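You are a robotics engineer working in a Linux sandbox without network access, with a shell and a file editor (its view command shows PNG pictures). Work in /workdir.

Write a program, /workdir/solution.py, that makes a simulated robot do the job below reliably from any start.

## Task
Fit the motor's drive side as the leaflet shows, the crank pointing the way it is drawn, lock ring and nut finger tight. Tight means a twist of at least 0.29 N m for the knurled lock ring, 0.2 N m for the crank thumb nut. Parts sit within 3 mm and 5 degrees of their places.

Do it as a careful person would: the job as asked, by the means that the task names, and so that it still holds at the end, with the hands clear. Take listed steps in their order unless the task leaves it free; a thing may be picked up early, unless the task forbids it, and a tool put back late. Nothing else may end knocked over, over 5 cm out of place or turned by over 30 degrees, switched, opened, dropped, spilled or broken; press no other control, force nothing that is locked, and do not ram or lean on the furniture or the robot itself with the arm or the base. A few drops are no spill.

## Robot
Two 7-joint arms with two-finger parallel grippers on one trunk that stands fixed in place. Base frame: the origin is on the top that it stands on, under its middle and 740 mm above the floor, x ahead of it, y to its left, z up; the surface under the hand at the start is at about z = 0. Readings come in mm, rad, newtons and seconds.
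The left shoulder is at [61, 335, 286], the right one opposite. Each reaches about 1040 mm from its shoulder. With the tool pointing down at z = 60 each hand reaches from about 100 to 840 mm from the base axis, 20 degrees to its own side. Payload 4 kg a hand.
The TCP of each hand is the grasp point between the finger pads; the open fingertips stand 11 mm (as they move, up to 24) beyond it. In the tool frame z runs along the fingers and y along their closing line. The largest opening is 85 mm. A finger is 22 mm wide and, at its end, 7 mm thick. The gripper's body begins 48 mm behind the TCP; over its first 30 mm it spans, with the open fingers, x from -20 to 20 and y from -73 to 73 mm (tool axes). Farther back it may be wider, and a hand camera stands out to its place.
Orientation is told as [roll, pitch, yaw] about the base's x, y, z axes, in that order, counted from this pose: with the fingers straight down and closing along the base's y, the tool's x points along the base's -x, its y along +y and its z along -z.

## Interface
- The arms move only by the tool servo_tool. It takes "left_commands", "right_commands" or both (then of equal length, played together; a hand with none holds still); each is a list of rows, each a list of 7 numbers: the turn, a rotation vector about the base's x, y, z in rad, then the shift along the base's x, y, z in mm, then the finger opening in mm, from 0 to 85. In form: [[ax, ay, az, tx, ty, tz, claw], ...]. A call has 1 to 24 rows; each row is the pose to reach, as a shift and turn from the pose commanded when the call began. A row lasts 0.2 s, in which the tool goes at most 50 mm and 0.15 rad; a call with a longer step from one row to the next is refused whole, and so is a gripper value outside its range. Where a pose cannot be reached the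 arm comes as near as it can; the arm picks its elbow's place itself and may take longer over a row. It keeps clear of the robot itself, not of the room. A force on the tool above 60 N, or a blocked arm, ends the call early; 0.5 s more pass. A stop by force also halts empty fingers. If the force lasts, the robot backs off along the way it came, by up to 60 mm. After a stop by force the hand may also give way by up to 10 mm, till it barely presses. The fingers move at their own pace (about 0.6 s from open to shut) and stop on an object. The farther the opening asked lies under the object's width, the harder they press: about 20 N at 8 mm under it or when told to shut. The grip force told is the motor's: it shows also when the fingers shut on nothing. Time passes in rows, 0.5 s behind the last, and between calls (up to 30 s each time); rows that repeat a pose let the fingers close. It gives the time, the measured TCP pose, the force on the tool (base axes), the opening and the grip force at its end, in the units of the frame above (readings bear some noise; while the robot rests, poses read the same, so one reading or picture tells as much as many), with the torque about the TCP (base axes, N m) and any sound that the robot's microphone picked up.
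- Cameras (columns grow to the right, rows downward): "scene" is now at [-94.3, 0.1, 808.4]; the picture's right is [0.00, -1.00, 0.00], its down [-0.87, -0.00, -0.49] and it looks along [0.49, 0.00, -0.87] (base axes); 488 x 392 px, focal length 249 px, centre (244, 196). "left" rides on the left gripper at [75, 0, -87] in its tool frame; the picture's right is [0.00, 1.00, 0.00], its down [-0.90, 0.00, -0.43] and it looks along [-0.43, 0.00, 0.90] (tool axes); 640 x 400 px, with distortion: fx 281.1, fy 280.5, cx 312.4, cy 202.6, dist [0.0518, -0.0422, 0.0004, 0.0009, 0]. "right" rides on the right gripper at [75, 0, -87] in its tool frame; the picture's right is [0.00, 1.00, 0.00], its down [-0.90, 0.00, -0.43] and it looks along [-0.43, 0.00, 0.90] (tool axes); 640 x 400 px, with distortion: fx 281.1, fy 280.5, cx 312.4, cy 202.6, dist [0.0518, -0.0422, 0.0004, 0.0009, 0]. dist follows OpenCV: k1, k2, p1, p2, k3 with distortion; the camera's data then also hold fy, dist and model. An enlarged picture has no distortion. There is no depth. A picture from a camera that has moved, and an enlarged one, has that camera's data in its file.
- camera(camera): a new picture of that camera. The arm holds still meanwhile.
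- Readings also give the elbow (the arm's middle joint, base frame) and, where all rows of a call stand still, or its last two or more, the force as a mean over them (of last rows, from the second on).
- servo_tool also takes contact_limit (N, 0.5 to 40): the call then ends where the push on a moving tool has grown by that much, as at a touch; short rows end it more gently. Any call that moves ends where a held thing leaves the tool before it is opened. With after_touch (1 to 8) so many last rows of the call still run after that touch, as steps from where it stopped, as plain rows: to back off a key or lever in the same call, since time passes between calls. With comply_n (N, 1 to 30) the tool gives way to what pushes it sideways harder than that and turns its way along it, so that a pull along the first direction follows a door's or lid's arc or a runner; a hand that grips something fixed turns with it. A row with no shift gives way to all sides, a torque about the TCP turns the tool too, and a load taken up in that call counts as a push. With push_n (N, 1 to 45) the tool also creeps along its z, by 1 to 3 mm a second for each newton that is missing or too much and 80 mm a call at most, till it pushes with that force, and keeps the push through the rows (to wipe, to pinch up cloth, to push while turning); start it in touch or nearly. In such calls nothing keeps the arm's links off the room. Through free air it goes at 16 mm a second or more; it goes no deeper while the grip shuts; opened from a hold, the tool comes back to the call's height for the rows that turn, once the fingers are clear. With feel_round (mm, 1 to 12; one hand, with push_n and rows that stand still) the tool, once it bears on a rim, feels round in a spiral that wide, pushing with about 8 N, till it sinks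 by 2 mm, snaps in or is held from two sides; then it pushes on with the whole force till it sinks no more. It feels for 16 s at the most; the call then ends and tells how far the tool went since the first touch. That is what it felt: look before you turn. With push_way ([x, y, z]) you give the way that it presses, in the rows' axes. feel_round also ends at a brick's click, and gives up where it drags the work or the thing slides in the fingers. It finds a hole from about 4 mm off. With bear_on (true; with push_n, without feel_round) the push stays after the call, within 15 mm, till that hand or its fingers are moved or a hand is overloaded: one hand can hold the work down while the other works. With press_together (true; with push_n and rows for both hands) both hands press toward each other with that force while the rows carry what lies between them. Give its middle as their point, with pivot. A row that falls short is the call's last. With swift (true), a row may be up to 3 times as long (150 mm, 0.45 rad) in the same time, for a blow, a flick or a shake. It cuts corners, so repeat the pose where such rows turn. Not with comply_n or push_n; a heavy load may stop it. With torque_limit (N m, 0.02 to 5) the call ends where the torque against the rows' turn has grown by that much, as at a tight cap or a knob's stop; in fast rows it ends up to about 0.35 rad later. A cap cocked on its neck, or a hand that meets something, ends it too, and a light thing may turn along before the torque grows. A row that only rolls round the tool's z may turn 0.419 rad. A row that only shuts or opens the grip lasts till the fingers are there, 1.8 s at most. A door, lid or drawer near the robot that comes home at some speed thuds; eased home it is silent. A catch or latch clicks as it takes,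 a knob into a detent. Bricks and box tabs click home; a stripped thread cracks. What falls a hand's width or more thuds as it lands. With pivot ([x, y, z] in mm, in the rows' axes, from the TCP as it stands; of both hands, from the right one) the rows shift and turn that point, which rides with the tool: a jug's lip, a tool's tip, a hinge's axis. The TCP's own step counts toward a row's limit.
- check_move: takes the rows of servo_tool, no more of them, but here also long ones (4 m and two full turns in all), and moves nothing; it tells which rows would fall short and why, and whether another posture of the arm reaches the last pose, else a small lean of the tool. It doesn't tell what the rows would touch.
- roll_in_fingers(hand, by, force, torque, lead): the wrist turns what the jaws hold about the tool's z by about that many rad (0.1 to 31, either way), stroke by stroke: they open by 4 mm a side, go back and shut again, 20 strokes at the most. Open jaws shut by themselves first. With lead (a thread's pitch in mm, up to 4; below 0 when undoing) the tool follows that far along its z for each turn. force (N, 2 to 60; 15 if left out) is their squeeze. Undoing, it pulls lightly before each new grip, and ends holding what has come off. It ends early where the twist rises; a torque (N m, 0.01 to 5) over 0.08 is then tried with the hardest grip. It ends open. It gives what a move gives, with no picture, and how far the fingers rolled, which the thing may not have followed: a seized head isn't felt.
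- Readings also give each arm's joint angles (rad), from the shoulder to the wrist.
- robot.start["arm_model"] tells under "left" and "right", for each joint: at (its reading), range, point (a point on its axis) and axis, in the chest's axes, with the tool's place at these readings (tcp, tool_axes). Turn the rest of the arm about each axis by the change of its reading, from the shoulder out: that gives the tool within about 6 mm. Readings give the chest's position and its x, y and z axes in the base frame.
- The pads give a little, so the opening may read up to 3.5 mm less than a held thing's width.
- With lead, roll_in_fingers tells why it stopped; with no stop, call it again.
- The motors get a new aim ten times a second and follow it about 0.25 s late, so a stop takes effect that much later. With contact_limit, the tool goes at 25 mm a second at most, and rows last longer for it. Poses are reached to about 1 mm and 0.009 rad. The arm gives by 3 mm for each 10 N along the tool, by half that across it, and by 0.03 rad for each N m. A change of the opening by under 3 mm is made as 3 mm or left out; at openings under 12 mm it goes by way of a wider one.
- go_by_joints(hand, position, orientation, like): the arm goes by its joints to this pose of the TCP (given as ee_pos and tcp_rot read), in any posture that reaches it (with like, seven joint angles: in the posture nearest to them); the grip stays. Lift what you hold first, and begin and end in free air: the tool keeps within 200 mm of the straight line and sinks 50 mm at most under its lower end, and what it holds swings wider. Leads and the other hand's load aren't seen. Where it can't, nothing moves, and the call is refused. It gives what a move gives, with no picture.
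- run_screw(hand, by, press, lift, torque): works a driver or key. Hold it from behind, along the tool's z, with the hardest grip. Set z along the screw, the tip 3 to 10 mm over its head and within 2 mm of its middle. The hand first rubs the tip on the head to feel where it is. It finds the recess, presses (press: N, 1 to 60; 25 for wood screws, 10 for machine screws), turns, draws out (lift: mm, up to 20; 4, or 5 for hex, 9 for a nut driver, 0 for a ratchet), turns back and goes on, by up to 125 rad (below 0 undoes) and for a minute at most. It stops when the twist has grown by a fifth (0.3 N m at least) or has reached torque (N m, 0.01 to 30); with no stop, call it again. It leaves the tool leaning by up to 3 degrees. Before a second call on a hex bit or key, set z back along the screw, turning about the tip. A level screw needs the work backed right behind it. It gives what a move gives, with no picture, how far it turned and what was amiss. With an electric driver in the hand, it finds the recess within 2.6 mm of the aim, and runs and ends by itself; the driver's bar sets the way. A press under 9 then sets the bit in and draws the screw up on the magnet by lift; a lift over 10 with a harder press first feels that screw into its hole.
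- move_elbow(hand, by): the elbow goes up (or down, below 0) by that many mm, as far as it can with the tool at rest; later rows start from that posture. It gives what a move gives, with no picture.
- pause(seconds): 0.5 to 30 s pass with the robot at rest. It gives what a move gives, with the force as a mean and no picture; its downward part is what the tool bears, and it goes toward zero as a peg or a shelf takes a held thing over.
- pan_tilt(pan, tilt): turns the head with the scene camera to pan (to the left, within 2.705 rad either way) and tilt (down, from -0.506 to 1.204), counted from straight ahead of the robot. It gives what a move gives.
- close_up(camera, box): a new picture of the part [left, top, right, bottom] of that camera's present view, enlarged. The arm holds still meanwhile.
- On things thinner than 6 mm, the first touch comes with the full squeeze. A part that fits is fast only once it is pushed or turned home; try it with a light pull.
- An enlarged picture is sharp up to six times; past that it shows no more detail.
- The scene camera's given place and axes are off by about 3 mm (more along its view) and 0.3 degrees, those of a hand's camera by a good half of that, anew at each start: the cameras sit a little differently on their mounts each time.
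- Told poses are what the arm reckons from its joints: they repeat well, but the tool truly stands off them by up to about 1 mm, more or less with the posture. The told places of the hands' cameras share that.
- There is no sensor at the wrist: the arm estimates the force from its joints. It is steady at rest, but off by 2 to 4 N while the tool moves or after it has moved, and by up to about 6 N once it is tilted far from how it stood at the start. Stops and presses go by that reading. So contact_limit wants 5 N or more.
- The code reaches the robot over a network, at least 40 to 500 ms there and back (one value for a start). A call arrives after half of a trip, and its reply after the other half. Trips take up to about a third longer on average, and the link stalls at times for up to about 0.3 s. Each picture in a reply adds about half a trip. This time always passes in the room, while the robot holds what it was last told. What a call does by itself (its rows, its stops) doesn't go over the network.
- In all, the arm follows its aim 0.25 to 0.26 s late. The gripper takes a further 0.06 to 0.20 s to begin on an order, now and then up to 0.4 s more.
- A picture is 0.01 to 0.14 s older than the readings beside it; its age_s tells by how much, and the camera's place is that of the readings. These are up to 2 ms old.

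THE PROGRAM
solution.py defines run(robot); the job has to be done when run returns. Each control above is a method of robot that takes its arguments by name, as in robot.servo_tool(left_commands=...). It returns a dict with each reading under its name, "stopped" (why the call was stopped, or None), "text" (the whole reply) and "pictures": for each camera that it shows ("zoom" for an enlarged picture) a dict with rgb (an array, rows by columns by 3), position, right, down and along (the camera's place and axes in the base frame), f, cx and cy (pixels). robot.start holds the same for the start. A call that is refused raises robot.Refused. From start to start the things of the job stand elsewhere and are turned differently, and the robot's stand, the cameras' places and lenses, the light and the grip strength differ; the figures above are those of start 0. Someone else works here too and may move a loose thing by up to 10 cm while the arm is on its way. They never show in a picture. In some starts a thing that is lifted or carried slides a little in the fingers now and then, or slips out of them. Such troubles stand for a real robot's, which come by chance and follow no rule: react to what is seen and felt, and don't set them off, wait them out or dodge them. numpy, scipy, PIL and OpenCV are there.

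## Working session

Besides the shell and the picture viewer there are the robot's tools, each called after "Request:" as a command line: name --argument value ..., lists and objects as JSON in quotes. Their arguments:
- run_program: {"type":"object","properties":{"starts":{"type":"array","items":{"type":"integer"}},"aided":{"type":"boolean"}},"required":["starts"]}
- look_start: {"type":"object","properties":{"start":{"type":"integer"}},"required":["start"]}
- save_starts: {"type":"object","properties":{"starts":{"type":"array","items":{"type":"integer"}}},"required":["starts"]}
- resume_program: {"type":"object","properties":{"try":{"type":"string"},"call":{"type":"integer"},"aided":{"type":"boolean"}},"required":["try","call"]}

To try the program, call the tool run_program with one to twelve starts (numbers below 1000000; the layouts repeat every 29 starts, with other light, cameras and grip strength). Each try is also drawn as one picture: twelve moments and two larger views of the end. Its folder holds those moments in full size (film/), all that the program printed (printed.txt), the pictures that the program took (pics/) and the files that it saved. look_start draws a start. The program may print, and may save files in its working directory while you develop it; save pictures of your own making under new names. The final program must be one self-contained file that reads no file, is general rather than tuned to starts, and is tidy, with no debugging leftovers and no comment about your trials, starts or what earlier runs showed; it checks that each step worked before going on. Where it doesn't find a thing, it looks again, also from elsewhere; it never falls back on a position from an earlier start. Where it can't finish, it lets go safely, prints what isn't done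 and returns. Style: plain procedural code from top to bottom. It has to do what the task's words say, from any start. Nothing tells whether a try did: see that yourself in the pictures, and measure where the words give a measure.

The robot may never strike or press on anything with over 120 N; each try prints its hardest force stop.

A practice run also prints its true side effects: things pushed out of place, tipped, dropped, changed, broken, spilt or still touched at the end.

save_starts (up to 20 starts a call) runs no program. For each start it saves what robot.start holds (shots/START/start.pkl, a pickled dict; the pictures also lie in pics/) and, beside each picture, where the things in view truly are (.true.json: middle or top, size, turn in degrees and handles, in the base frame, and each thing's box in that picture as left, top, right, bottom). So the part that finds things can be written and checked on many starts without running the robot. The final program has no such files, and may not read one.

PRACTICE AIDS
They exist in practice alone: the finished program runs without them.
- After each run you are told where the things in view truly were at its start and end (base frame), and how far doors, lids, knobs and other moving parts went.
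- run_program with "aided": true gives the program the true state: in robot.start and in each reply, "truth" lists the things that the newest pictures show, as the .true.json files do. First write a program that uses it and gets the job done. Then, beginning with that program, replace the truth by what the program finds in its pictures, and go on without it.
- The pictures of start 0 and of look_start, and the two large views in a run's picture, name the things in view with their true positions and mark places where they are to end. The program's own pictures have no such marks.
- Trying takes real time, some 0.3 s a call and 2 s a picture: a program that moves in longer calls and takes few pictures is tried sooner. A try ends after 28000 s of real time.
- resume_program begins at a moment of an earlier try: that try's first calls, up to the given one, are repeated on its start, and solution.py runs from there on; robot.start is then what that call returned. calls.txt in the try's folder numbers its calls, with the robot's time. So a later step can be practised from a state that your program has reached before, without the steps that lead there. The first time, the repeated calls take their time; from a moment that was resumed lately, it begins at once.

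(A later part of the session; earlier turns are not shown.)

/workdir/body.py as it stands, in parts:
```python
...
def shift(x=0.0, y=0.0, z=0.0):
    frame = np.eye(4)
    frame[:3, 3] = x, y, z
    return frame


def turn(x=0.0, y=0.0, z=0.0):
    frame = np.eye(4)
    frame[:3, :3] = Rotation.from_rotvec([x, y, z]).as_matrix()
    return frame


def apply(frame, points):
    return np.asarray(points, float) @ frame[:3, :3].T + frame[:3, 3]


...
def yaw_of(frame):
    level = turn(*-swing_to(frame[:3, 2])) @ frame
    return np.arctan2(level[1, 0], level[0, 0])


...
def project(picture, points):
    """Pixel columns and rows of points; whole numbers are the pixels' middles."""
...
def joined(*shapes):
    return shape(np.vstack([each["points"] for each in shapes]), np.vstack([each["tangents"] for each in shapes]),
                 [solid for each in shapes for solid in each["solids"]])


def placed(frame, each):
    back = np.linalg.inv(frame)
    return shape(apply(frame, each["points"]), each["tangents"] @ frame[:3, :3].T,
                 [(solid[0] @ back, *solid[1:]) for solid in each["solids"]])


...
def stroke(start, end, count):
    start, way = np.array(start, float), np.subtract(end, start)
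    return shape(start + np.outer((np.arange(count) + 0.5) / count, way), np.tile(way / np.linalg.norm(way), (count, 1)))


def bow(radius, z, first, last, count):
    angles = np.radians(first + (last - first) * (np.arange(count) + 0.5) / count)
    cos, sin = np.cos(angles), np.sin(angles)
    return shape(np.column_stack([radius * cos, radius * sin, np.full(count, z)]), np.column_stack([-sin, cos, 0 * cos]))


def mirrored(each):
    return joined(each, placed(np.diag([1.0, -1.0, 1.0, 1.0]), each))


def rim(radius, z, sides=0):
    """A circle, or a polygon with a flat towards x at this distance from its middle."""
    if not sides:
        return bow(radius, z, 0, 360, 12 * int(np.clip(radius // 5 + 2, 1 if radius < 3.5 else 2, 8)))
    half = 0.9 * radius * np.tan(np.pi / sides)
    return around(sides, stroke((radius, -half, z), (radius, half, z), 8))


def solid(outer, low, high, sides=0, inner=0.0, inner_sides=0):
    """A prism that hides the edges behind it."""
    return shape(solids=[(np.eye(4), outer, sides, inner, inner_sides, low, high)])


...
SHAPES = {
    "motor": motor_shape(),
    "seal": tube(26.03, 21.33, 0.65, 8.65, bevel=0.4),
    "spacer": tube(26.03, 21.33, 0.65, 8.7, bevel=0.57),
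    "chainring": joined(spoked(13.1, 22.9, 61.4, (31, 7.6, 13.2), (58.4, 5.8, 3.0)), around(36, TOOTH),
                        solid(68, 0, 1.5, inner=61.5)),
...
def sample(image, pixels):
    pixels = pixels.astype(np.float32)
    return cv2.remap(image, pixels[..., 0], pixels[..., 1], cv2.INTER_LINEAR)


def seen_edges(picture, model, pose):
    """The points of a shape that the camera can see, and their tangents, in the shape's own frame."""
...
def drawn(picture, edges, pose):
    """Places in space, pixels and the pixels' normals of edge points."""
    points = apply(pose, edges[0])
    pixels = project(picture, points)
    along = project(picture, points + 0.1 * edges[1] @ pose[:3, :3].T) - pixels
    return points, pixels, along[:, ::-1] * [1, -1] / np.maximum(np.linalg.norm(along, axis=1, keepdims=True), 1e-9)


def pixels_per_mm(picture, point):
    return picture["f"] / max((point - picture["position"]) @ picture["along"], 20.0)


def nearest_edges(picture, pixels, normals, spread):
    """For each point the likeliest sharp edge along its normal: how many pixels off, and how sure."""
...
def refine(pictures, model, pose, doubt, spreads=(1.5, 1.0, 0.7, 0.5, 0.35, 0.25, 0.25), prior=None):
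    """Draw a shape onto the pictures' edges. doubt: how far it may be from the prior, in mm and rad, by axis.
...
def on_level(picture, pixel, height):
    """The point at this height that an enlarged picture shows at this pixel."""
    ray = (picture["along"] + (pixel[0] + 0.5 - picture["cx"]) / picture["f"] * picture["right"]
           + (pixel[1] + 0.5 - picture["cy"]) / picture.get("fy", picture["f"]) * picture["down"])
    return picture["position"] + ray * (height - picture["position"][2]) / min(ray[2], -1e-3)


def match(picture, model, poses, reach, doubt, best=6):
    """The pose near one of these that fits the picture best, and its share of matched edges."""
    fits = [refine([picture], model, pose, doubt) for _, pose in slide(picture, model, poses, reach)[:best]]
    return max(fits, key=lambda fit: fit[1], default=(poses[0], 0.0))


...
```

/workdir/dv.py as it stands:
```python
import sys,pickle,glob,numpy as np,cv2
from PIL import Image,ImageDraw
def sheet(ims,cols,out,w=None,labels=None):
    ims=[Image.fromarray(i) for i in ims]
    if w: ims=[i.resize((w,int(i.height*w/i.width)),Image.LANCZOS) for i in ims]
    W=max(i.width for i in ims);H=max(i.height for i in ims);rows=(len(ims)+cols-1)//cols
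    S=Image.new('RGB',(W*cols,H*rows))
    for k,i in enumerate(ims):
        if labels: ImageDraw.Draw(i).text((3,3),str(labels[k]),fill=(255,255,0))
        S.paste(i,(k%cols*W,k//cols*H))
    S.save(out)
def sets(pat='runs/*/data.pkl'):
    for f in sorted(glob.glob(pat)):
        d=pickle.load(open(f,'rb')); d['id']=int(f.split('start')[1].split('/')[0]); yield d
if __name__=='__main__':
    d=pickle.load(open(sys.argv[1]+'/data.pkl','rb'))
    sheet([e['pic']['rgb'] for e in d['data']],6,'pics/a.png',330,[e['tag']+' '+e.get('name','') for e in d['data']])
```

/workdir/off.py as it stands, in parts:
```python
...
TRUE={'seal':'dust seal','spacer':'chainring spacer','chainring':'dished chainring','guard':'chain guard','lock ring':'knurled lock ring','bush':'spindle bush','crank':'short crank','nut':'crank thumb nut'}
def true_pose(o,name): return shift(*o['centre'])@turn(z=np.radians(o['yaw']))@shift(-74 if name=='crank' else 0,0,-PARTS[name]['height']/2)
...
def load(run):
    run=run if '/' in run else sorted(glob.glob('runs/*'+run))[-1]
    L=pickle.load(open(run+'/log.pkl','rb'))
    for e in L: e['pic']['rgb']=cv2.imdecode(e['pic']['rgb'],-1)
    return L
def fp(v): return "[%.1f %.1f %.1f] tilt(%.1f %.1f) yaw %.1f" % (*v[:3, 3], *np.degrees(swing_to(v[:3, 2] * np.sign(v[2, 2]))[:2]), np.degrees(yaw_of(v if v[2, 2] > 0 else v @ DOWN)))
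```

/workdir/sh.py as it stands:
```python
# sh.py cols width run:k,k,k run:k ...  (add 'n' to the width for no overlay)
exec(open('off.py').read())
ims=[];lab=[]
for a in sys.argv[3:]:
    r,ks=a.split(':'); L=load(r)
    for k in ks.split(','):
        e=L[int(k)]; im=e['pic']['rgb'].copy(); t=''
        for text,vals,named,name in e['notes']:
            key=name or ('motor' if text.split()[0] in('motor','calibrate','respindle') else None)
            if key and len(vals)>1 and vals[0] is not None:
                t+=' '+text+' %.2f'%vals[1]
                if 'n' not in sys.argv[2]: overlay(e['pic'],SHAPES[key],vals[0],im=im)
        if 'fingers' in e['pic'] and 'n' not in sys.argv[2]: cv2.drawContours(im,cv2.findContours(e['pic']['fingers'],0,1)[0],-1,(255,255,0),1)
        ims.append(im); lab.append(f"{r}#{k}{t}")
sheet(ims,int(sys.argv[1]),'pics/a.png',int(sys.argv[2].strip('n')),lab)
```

View /workdir/pics/b.png

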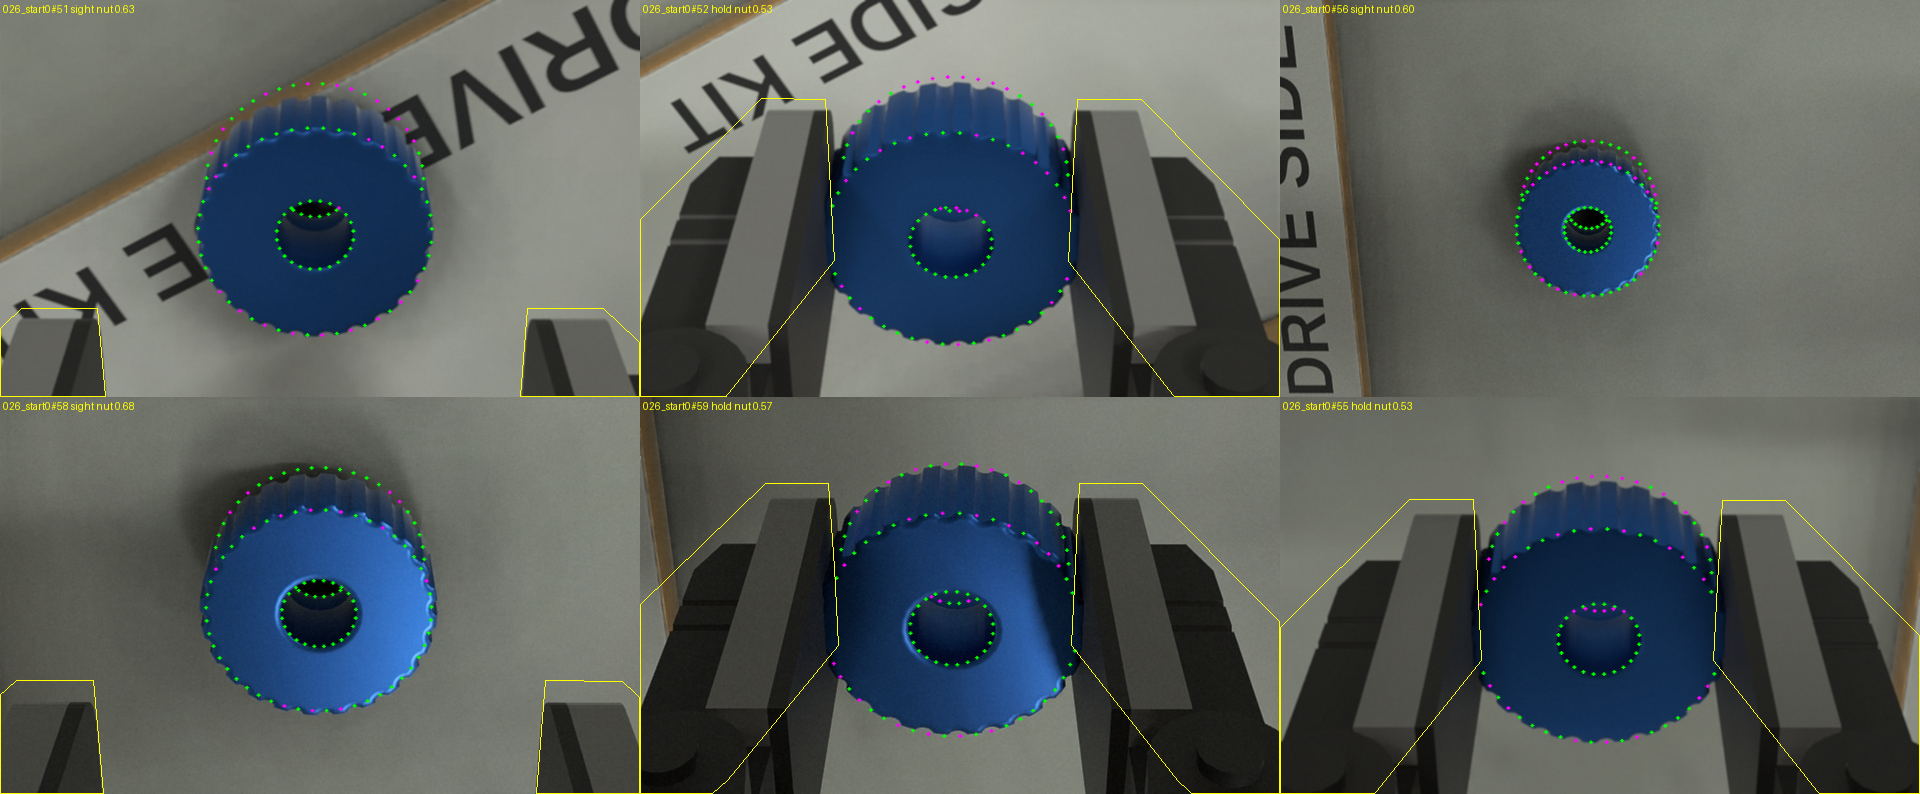

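View /workdir/pics/a.png

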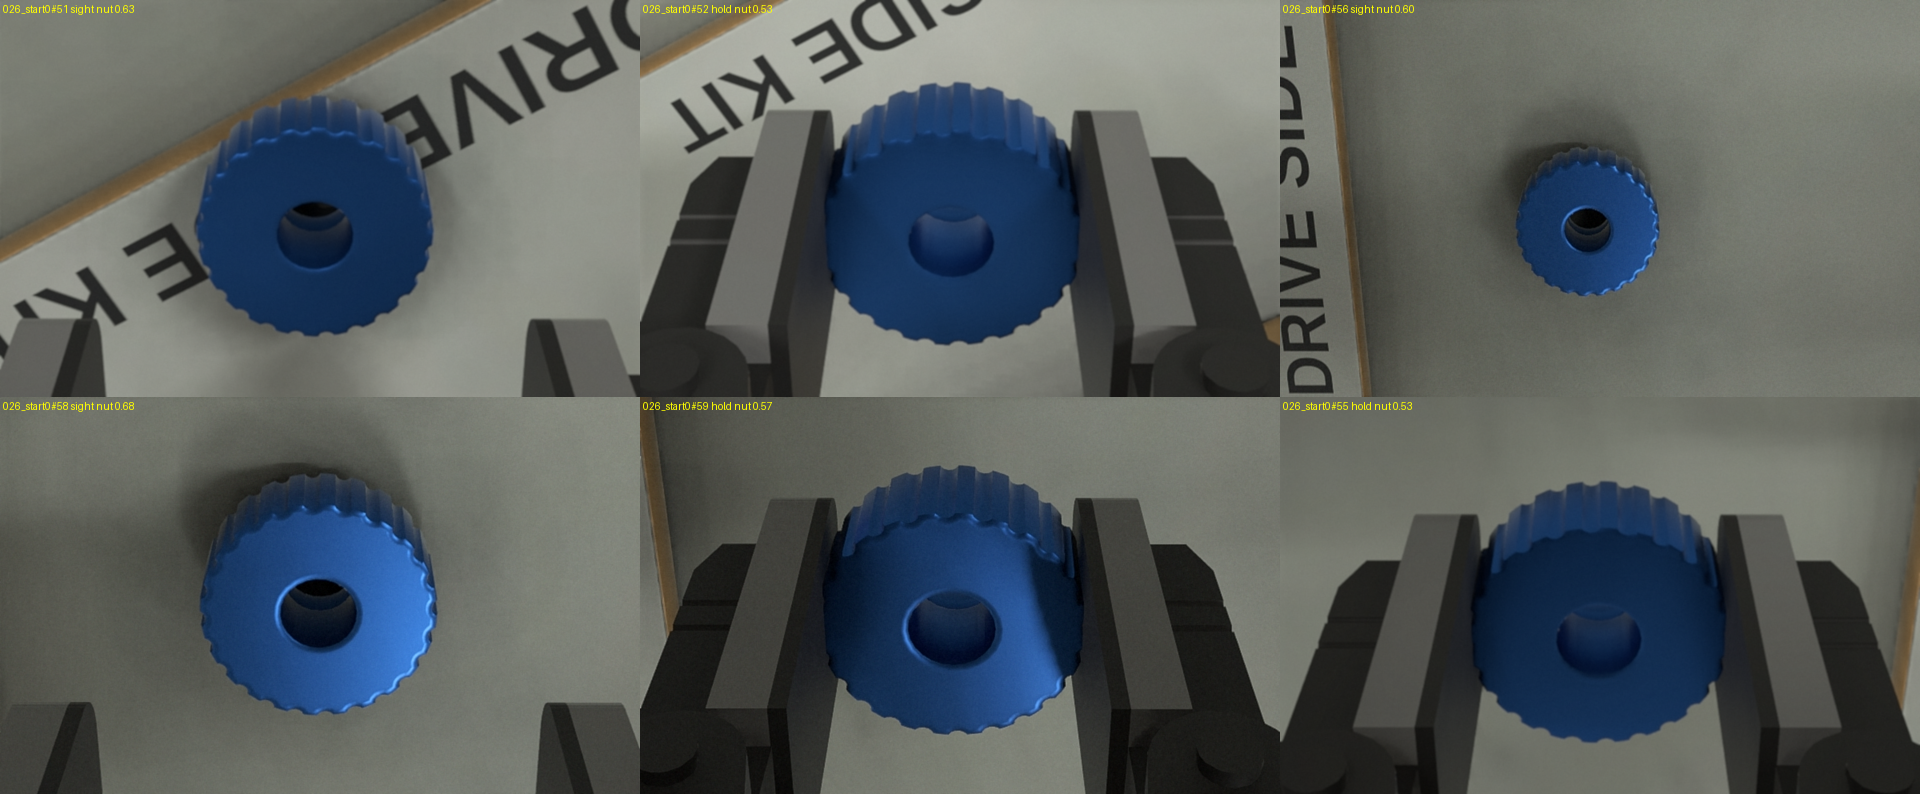

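```bash
cd /workdir && cat > n1.py <<'E'
exec(open('off.py').read())
L=load('026_start0')
# rectify nut top at z=14 and look at radial profile
def tru(e,name):
    return [o for o in e['truth'] if o['name']==TRUE[name]][0]
ims=[]
for k in (51,58,54):
    e=L[k]; o=tru(e,'nut'); print(k,o)
    pic=e['pic']; base=0 if o['centre'][2]<10 else 9
    top=joined(rim(4.5,14),rim(13.6,14))
    pose=shift(*o['centre'][:2],base)
    pose,sh=refine([pic],top,pose,[3,3,.01,1e-4,1e-4,1e-4]); print(fp(pose),sh)
    # scan rims
    for nm,zs,rs in (('top',[14],np.arange(4,14.6,.1)),):
        out=[]
        for r in rs:
            m=bow(r,14,0,360,180); ed=(m['points'],m['tangents']); _,px,n=drawn(pic,ed,pose); off,su=nearest_edges(pic,px,n,0.7); out.append(su.mean())
        print(' '.join('%.1f:%.2f'%(r,s) for r,s in zip(rs,out) if s>.12))
    d=pic['position']-pose[:3,3]; a=np.degrees(np.arctan2(d[1],d[0]))
    for r in (13.3,13.6,13.85):
        out=[]; zs=np.arange(0,8,.25)
        for z in zs:
            m=bow(r,z,a-50,a+50,100); _,px,n=drawn(pic,(m['points'],m['tangents']),pose); off,su=nearest_edges(pic,px,n,0.7); out.append(su.mean())
        print(r,' '.join('%.2f:%.2f'%(z,s) for z,s in zip(zs,out) if s>.15))
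    r=4.5; out=[]; zs=np.arange(-3,9,.25)
    for z in zs:
        m=bow(r,z,a+180-35,a+180+35,40); _,px,n=drawn(pic,(m['points'],m['tangents']),pose); off,su=nearest_edges(pic,px,n,0.7); out.append(su.mean())
    print('hole',' '.join('%.2f:%.2f'%(z,s) for z,s in zip(zs,out) if s>.15))
    A,R=np.meshgrid(np.radians(np.arange(0,360,.25)),np.arange(15,11,-.04))
    P=apply(pose,np.dstack([R*np.cos(A),R*np.sin(A),R*0+14]))
    ims.append(sample(pic['rgb'],project(pic,P)))
cv2.imwrite('pics/a.png',np.vstack(ims)[...,::-1])
E
python3 n1.py
```

```text
51 {'name': 'crank thumb nut', 'centre': [251.0, -9.0, 16.0], 'size': [27.0, 27.0, 14.0], 'yaw': -114.0, 'tilt': 0, 'foot_top_z': [9.0, 23.0]}
[250.5 -8.8 9.0] tilt(0.0 0.0) yaw 0.0 0.6677755603192655
4.3:0.32 4.4:0.58 4.5:0.57 4.6:0.33 4.9:0.14 5.0:0.21 5.1:0.16 13.1:0.13 13.2:0.21 13.3:0.26 13.4:0.17 13.7:0.21 13.8:0.34 13.9:0.29 14.0:0.19 14.1:0.13
13.3 0.00:0.15 0.25:0.18 2.75:0.15 3.00:0.21 3.25:0.19 4.25:0.17 4.50:0.20 4.75:0.18
13.6 0.75:0.15 1.00:0.17 1.25:0.16 3.50:0.19 3.75:0.22 4.00:0.21 5.25:0.21 5.50:0.19
13.85 0.50:0.15 1.50:0.15 1.75:0.18 2.00:0.16 4.00:0.17 4.25:0.24 4.50:0.27 4.75:0.19 5.75:0.16 6.00:0.19 6.25:0.16
hole 0.00:0.32 0.25:0.91 0.50:0.62 1.50:0.36 1.75:0.69 2.00:0.38 4.00:0.33 4.25:0.88 4.50:0.53 6.25:0.15 7.50:0.15 7.75:0.33 8.00:0.29
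58 {'name': 'crank thumb nut', 'centre': [192.0, 3.0, 7.0], 'size': [27.0, 27.0, 14.0], 'yaw': 153.0, 'tilt': 0, 'foot_top_z': [0.0, 14.0]}
[192.3 3.5 0.0] tilt(-0.0 0.0) yaw 0.0 0.6477807291284489
4.3:0.24 4.4:0.57 4.5:0.69 4.6:0.38 5.0:0.34 5.1:0.60 5.2:0.51 5.3:0.20 12.5:0.13 12.6:0.20 12.7:0.19 12.8:0.13 13.0:0.17 13.1:0.25 13.2:0.24 13.3:0.16 13.6:0.13 13.7:0.17 13.8:0.22 13.9:0.28 14.0:0.25 14.1:0.14
13.3 0.75:0.21 1.00:0.27 1.25:0.26 1.50:0.19 1.75:0.18 2.00:0.19 2.25:0.20 2.50:0.26 2.75:0.24 3.75:0.19 4.00:0.25 4.25:0.23 4.50:0.17 7.00:0.15
13.6 0.00:0.15 0.25:0.16 1.50:0.19 1.75:0.26 2.00:0.26 2.25:0.19 3.00:0.20 3.25:0.29 3.50:0.32 3.75:0.16 4.75:0.26 5.00:0.25 5.25:0.20
13.85 0.75:0.17 2.25:0.22 2.50:0.27 2.75:0.25 3.00:0.18 3.75:0.18 4.00:0.32 4.25:0.32 5.50:0.25 5.75:0.23 6.00:0.18
hole -0.25:0.16 0.00:0.66 0.25:0.83 0.50:0.31 1.25:0.33 1.50:0.32 1.75:0.24 2.00:0.17 2.25:0.18 2.50:0.19 3.75:0.17 4.00:0.66 4.25:0.75 4.50:0.24 5.25:0.22 5.50:0.24 7.25:0.17 7.50:0.22 7.75:0.21 8.75:0.17
54 {'name': 'crank thumb nut', 'centre': [189.0, 4.0, 7.0], 'size': [27.0, 27.0, 14.0], 'yaw': -162.0, 'tilt': 0, 'foot_top_z': [0.0, 14.0]}
[188.6 3.2 -0.0] tilt(0.0 0.0) yaw 0.0 0.6370175681178194
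4.3:0.35 4.4:0.63 4.5:0.57 4.6:0.30 4.9:0.14 13.1:0.15 13.2:0.18 13.3:0.17 13.4:0.14 13.7:0.19 13.8:0.26 13.9:0.23 14.0:0.17 14.1:0.14
13.3 0.00:0.17 0.25:0.20 0.50:0.22 0.75:0.20 1.00:0.17 2.50:0.21 2.75:0.26 3.00:0.17 3.75:0.15 4.00:0.18 7.00:0.18 7.25:0.17
13.6 1.00:0.16 1.25:0.19 1.50:0.21 1.75:0.20 2.00:0.18 3.25:0.20 3.50:0.28 3.75:0.18 4.75:0.18 7.75:0.16
13.85 2.00:0.18 2.25:0.20 2.50:0.20 2.75:0.18 4.00:0.23 4.25:0.26 5.50:0.16
hole -0.25:0.25 0.00:0.84 0.25:0.70 0.50:0.16 1.25:0.19 1.50:0.45 1.75:0.39 2.00:0.29 2.25:0.21 3.75:0.18 4.00:0.71 4.25:0.74 4.50:0.19 5.75:0.17 6.00:0.24 6.25:0.19 7.50:0.23 7.75:0.29 8.00:0.16 8.75:0.17
```

View /workdir/pics/a.png

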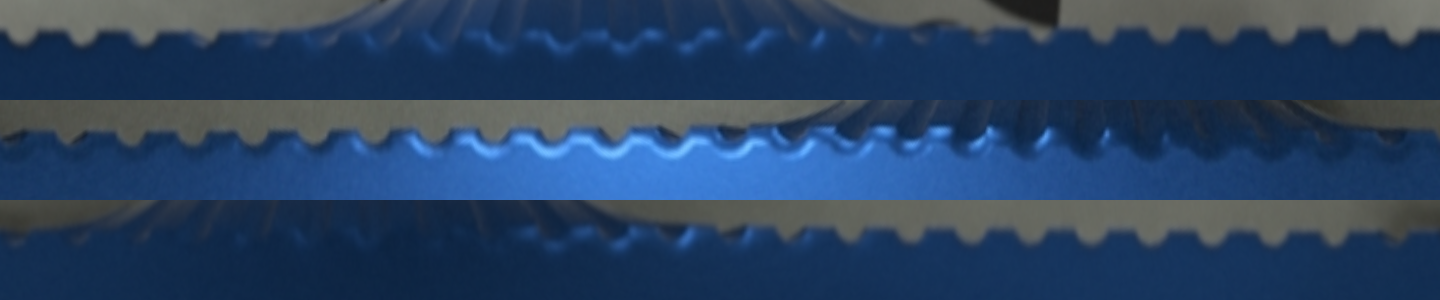

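```bash
cd /workdir && grep -c "sight crank\|hold crank" runs/02*/notes.txt | grep -v ":0"; python3 sh.py 2 950 026_start0:45,46 026_start33:45,46
```

```text
runs/026_start0/notes.txt:4
runs/026_start33/notes.txt:4
```

View /workdir/pics/a.png

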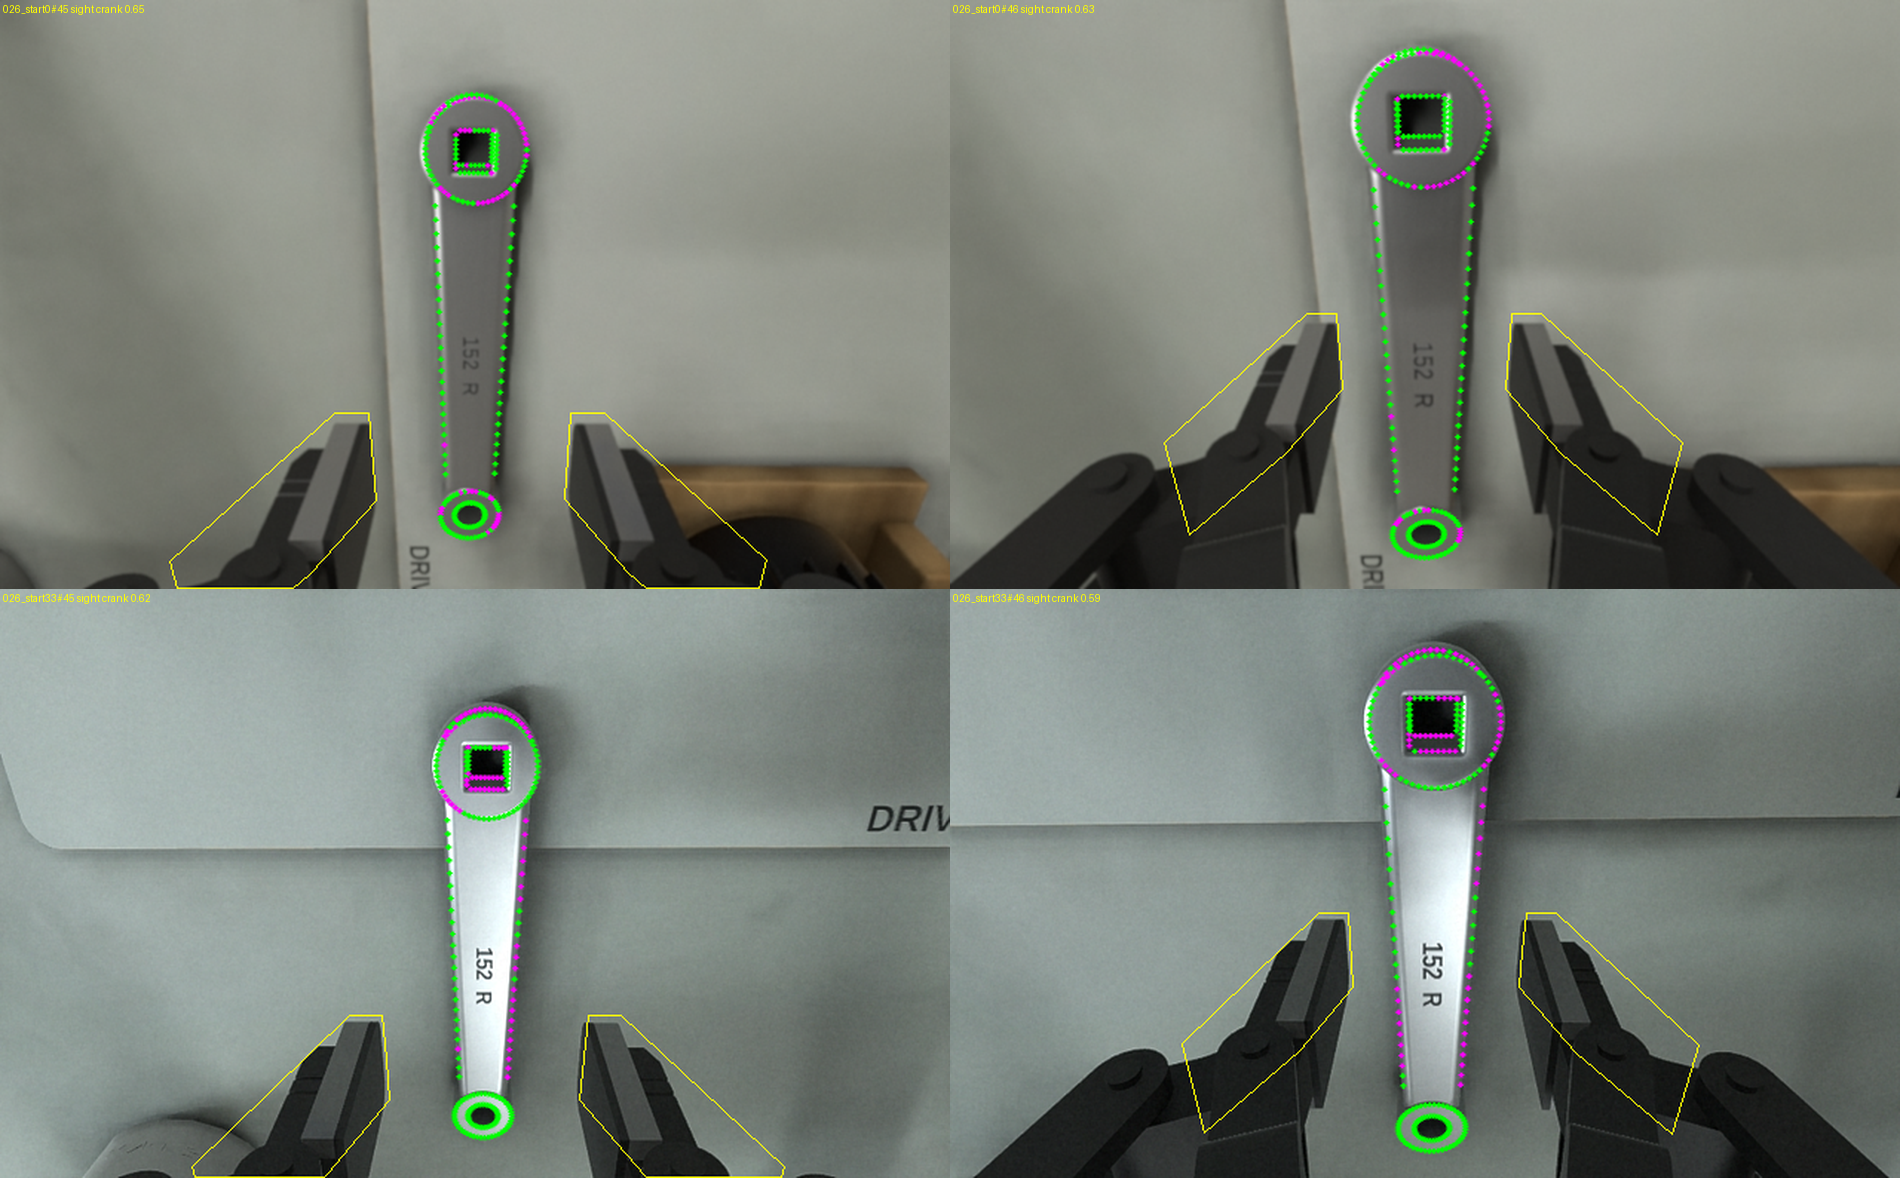

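```bash
cd /workdir && cat > n2.py <<'E'
exec(open('off.py').read())
ims=[]
for r,ks in (('026_start0',(46,47,48,49)),('026_start33',(46,47,48,49))):
    L=load(r)
    for k in ks:
        e=L[k]; pose=[n[1][0] for n in e['notes'] if n[3]=='crank'][0]; pic=e['pic']
        c=project(pic,apply(pose,[0,0,15])); s=pixels_per_mm(pic,apply(pose,[0,0,15]))*24
        M=np.array([[2*s/480,0,c[0]-s],[0,2*s/480,c[1]-s]])
        ims.append(cv2.warpAffine(pic['rgb'],M,(480,480),flags=cv2.INTER_CUBIC|cv2.WARP_INVERSE_MAP))
        if k==46: print([o for o in e['truth'] if o['name']=='short crank'])
cv2.imwrite('pics/a.png',np.vstack([np.hstack(ims[:4]),np.hstack(ims[4:])])[...,::-1])
E
python3 n2.py; cat dv.py | head -30
```

```text
[{'name': 'short crank', 'centre': [275.0, 151.0, 18.0], 'size': [183.0, 35.0, 18.0], 'yaw': -90.0, 'tilt': 0, 'foot_top_z': [9.0, 27.0]}]
[{'name': 'short crank', 'centre': [199.0, 181.0, 15.0], 'size': [183.0, 35.0, 18.0], 'yaw': 180.0, 'tilt': 4, 'foot_top_z': [0.0, 30.0]}]
import sys,pickle,glob,numpy as np,cv2
from PIL import Image,ImageDraw
def sheet(ims,cols,out,w=None,labels=None):
    ims=[Image.fromarray(i) for i in ims]
    if w: ims=[i.resize((w,int(i.height*w/i.width)),Image.LANCZOS) for i in ims]
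    W=max(i.width for i in ims);H=max(i.height for i in ims);rows=(len(ims)+cols-1)//cols
    S=Image.new('RGB',(W*cols,H*rows))
    for k,i in enumerate(ims):
        if labels: ImageDraw.Draw(i).text((3,3),str(labels[k]),fill=(255,255,0))
        S.paste(i,(k%cols*W,k//cols*H))
    S.save(out)
def sets(pat='runs/*/data.pkl'):
    for f in sorted(glob.glob(pat)):
        d=pickle.load(open(f,'rb')); d['id']=int(f.split('start')[1].split('/')[0]); yield d
if __name__=='__main__':
    d=pickle.load(open(sys.argv[1]+'/data.pkl','rb'))
    sheet([e['pic']['rgb'] for e in d['data']],6,'pics/a.png',330,[e['tag']+' '+e.get('name','') for e in d['data']])
```

View /workdir/pics/a.png

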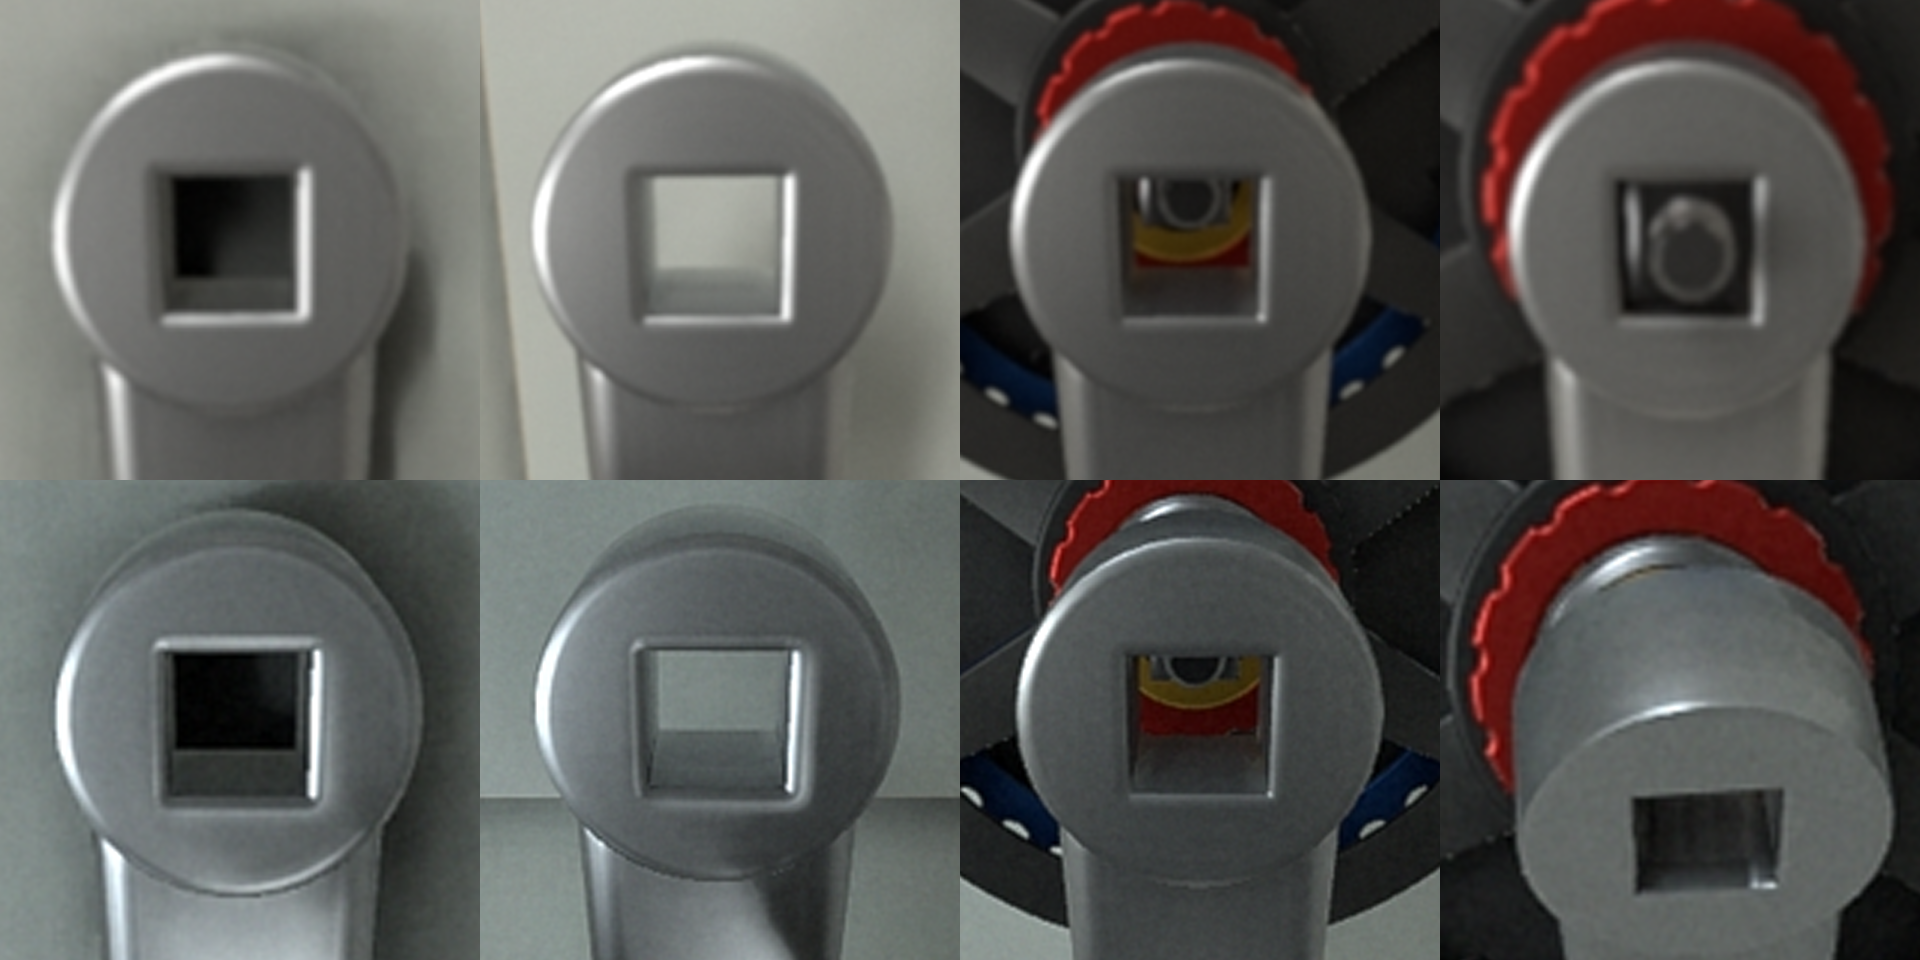

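```bash
cd /workdir && cat > n3.py <<'E'
exec(open('off.py').read())
D=[]
for d in sets():
    for e in d['data']:
        if e.get('name') in('crank','short crank') and e['tag']!='scene':
            D.append((d['id'],e,d))
print(len(D)); print(D[0][1].keys(),D[0][2].keys(),[ (i,e['tag']) for i,e,d in D])
E
python3 n3.py; sed -n 1,25p cal2.py | cut -c1-220
```

```text
28
dict_keys(['tag', 'cam', 'pic', 'tool', 'name', 'grip']) dict_keys(['data', 'truth', 'start', 'id']) [(0, 'far'), (0, 'near'), (13, 'far'), (13, 'near'), (3, 'far'), (3, 'near'), (30, 'far'), (30, 'near'), (31, 'far'), (31, 'near'), (33, 'far'), (33, 'near'), (34, 'far'), (34, 'near'), (35, 'far'), (35, 'near'), (36, 'far'), (36, 'near'), (37, 'far'), (37, 'near'), (39, 'far'), (39, 'near'), (40, 'far'), (40, 'near'), (41, 'far'), (41, 'near'), (43, 'far'), (43, 'near')]
exec(open('off.py').read())
from scipy.optimize import least_squares
name=sys.argv[1]
groups=[]
SETS=list(sets())
for d in SETS:
    if name=='motor':
        for h in HANDS:
            E=[e for e in d['data'] if e['tag']=='spindle' and e['cam']==h]
            if len(E)==2: groups.append((d['id'],[e['pic'] for e in E],true_spindle(d)))
    else:
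        E=[e for e in d['data'] if e.get('name')==name]
        if len(E)!=2: continue
        t=d['truth'][TRUE[name]]; t0=E[0].get('truth',d['truth'])[TRUE[name]]
        if t['tilt']>0 or np.abs(np.subtract(t['centre'],t0['centre'])).max()>1: continue
        P=true_pose(t,name); P[2,3]=9*round(P[2,3]/9)
        if np.abs(project(E[1]['pic'],P[:3,3])-320).max()>500: continue
        groups.append((d['id'],[e['pic'] for e in E],P))
rows=pickle.load(open('he.pkl','rb')); G=[]
for i,pics,P in groups:
    e=[e for d in SETS if d['id']==i for e in d['data'] if e['pic'] is pics[1]][0]
    o=[r[3][1][0] for r in rows if r[:2]==(i,e['cam']) and r[2] in('chainring','guard','motor','spacer','lock ring') and r[2]!=name]
    if len(o)>=2:
        for p in pics: p['position']=p['position']-e['tool'][:3,:3]@np.mean(o,0)
        G.append((i,pics,P))
```

```bash
cd /workdir && cat > n3.py <<'E'
exec(open('off.py').read())
import pickle
rows=pickle.load(open('he.pkl','rb'))
G=[]
for d in sets():
    E=[e for e in d['data'] if e.get('name')=='crank']
    t=d['truth'][TRUE['crank']]; i=d['id']
    if len(E)!=2: continue
    o=[r[3][1][0] for r in rows if r[:2]==(i,E[1]['cam']) and r[2] in('chainring','guard','motor','spacer','lock ring')]
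    if len(o)<2: continue
    for e in E: e['pic']['position']=e['pic']['position']-e['tool'][:3,:3]@np.mean(o,0)
    P=true_pose(t,'crank')
    print(i,t['centre'],t['tilt'],t['yaw'],len(o))
    G.append((i,[e['pic'] for e in E],P,t))
pickle.dump(G,open('crank.pkl','wb'))
def prof(mk,vals,poses):
    out=np.zeros(len(vals))
    for pic,pose in poses:
        for j,v in enumerate(vals):
            m=mk(v); _,px,n=drawn(pic,(m['points'],m['tangents']),pose); out[j]+=nearest_edges(pic,px,n,0.6)[1].mean()/len(poses)
    return ' '.join('%.1f:%02d'%(v,100*s) for v,s in zip(vals,out))
poses=[]
for i,pics,P,t in G:
    if t['tilt']>0: continue
    P[2,3]=9*round(P[2,3]/9)
    pose,sh=match(pics[1],SHAPES['crank'],[P],4,[3,3,.01,1e-4,1e-4,.03]); 
    pose=shift(*on_level(pics[1],project(pics[1],pose[:3,3]),P[2,3]))@turn(z=yaw_of(pose))
    pose,sh=refine(pics,SHAPES['crank'],pose,[3,3,.01,1e-4,1e-4,.03]); print(i,fp(pose),'%.2f'%sh)
    if sh>.4: poses+=[(p,pose) for p in pics]
print('boss',prof(lambda r:rim(r,17.5),np.arange(15.4,18.6,.2),poses))
print('square',prof(lambda r:rim(r,17.7,4),np.arange(6,8.6,.2),poses))
print('pedal',prof(lambda r:placed(shift(152),rim(r,15.8)),np.arange(11.4,14.6,.2),poses))
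print('pedal hole',prof(lambda r:placed(shift(152),rim(r,15.8)),np.arange(5.6,8.6,.2),poses))
print('arm0',prof(lambda r:mirrored(stroke((22,r,14),(50,r-.8,14),10)),np.arange(10.6,15,.2),poses))
print('arm1',prof(lambda r:mirrored(stroke((106,r+.8,14),(134,r,14),10)),np.arange(7.6,12,.2),poses))
E
python3 n3.py
```

```text
0 [275.0, 151.0, 18.0] 0 -90.0 3
13 [226.0, 176.0, 17.0] 6 -146.0 2
3 [275.0, 351.0, 18.0] 0 -90.0 3
30 [283.0, 176.0, 18.0] 0 -99.0 3
31 [212.0, 51.0, 9.0] 0 -90.0 2
33 [199.0, 181.0, 15.0] 4 180.0 2
34 [275.0, 151.0, 18.0] 0 -90.0 4
35 [272.0, 67.0, 18.0] 0 -89.0 2
37 [275.0, 151.0, 18.0] 0 -90.0 2
39 [211.0, 137.0, 16.0] 4 -176.0 3
43 [142.0, 182.0, 9.0] 0 111.0 2
0 [276.2 225.1 9.0] tilt(0.0 0.0) yaw -90.5 0.60
3 [275.4 425.2 9.0] tilt(-0.0 0.0) yaw -90.1 0.61
30 [295.2 248.9 9.0] tilt(0.0 0.0) yaw -99.7 0.63
31 [212.9 125.8 0.0] tilt(-0.0 0.0) yaw -89.9 0.67
34 [275.8 225.5 9.0] tilt(-0.0 0.0) yaw -90.8 0.52
35 [272.4 146.1 9.0] tilt(0.0 0.0) yaw -88.6 0.14
37 [276.9 227.0 9.0] tilt(0.0 0.0) yaw -90.5 0.63
43 [168.9 112.5 -0.0] tilt(-0.0 -0.0) yaw 111.5 0.59
boss 15.4:12 15.6:14 15.8:18 16.0:25 16.2:32 16.4:40 16.6:42 16.8:35 17.0:24 17.2:18 17.4:17 17.6:20 17.8:23 18.0:25 18.2:22 18.4:17 18.6:11
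square 6.0:20 6.2:27 6.4:36 6.6:43 6.8:43 7.0:39 7.2:35 7.4:30 7.6:25 7.8:22 8.0:20 8.2:17 8.4:10
pedal 11.4:07 11.6:11 11.8:17 12.0:24 12.2:31 12.4:37 12.6:40 12.8:39 13.0:36 13.2:31 13.4:25 13.6:21 13.8:17 14.0:15 14.2:14 14.4:13
pedal hole 5.6:09 5.8:17 6.0:30 6.2:48 6.4:66 6.6:77 6.8:75 7.0:61 7.2:43 7.4:26 7.6:14 7.8:07 8.0:03 8.2:01 8.4:00
arm0 10.6:09 10.8:12 11.0:20 11.2:31 11.4:41 11.6:43 11.8:38 12.0:24 12.2:11 12.4:04 12.6:01 12.8:04 13.0:13 13.2:34 13.4:62 13.6:80 13.8:69 14.0:43 14.2:19 14.4:07 14.6:03 14.8:05
arm1 7.6:27 7.8:35 8.0:37 8.2:37 8.4:31 8.6:20 8.8:10 9.0:05 9.2:03 9.4:05 9.6:11 9.8:23 10.0:40 10.2:57 10.4:65 10.6:62 10.8:48 11.0:31 11.2:16 11.4:07 11.6:04 11.8:02
```

```bash
cd /workdir && cat > n4.py <<'E'
exec(open('off.py').read())
G=[g for g in pickle.load(open('crank.pkl','rb')) if g[3]['tilt']==0 and g[0]!=35]
P0=dict(ro=17.9,zo=17.,ri=16.5,zi=18.,rb=17.9,zb=1.,s=6.7,zs=17.5,sb=6.7,zsb=.5,a0=13.7,a1=10.4,za=14.,b0=11.6,b1=8.2,zb2=16.,L=152.,rp=12.6,zp=16.,rh=6.7)
def mk(p):
    return joined(rim(p['ro'],p['zo']),bow(p['ri'],p['zi'],0,360,24),rim(p['rb'],p['zb']),rim(p['s'],p['zs'],4),rim(p['sb'],p['zsb'],4),solid(17.5,1,17,0,6.7,4),
       placed(shift(p['L']),joined(rim(p['rp'],p['zp']),rim(p['rh'],p['zp']))),
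       mirrored(joined(stroke((20,p['a0'],p['za']),(134,p['a1'],p['za']),20),stroke((20,p['b0'],p['zb2']),(134,p['b1'],p['zb2']),8))))
p=dict(P0)
poses=[]
for i,pics,P,t in G:
    P[2,3]=9*round(P[2,3]/9); poses.append(refine(pics,mk(p),P,[3,3,.01,1e-4,1e-4,.03])[0])
def score(p):
    m=mk(p); tot=0
    for (i,pics,P,t),pose in zip(G,poses):
        for pic in pics:
            ed=seen_edges(pic,m,pose); _,px,n=drawn(pic,ed,pose); tot+=nearest_edges(pic,px,n,np.hypot(.25*pixels_per_mm(pic,pose[:3,3]),.7))[1].mean()
    return tot/len(G)/2
for it in range(3):
    for k in p:
        if k=='zi': continue
        st=.5 if k[0]=='z' else .12
        c=[(score({**p,k:p[k]+d*st}),p[k]+d*st) for d in(-2,-1,0,1,2)]
        p[k]=max(c)[1]
    poses=[refine(pics,mk(p),pose,[3,3,.01,1e-4,1e-4,.03],(.7,.5,.35,.25,.25))[0] for (i,pics,P,t),pose in zip(G,poses)]
    print('%.3f'%score(p),{k:round(v,2) for k,v in p.items()},flush=True)
for (i,pics,P,t),pose in zip(G,poses): print(i,np.round(pose[:2,3]-P[:2,3],1),end='; ')
E
time python3 n4.py
```

```text
0.576 {'ro': 17.78, 'zo': 17.5, 'ri': 16.38, 'zi': 18.0, 'rb': 17.66, 'zb': 2.0, 's': 6.46, 'zs': 18.0, 'sb': 6.7, 'zsb': -0.5, 'a0': 13.7, 'a1': 10.4, 'za': 14.0, 'b0': 11.36, 'b1': 7.96, 'zb2': 16.0, 'L': 151.76, 'rp': 12.72, 'zp': 16.0, 'rh': 6.7}
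0.601 {'ro': 17.66, 'zo': 17.0, 'ri': 16.26, 'zi': 18.0, 'rb': 17.42, 'zb': 3.0, 's': 6.22, 'zs': 17.5, 'sb': 6.82, 'zsb': -1.0, 'a0': 13.7, 'a1': 10.4, 'za': 14.0, 'b0': 11.36, 'b1': 7.96, 'zb2': 16.0, 'L': 151.64, 'rp': 12.72, 'zp': 16.0, 'rh': 6.7}
0.630 {'ro': 17.54, 'zo': 16.0, 'ri': 16.14, 'zi': 18.0, 'rb': 17.3, 'zb': 4.0, 's': 6.22, 'zs': 17.5, 'sb': 6.82, 'zsb': -1.0, 'a0': 13.7, 'a1': 10.4, 'za': 14.0, 'b0': 11.24, 'b1': 7.96, 'zb2': 16.5, 'L': 151.64, 'rp': 12.72, 'zp': 16.0, 'rh': 6.7}
0 [0.7 0. ]; 3 [-0.2 -0.1]; 30 [ 0.1 -0.2]; 31 [0.4 0.7]; 34 [0.3 0.6]; 37 [1.3 1.9]; 43 [ 0.2 -0.6]; 
real	0m2.716s
user	0m2.869s
sys	0m0.048s
```

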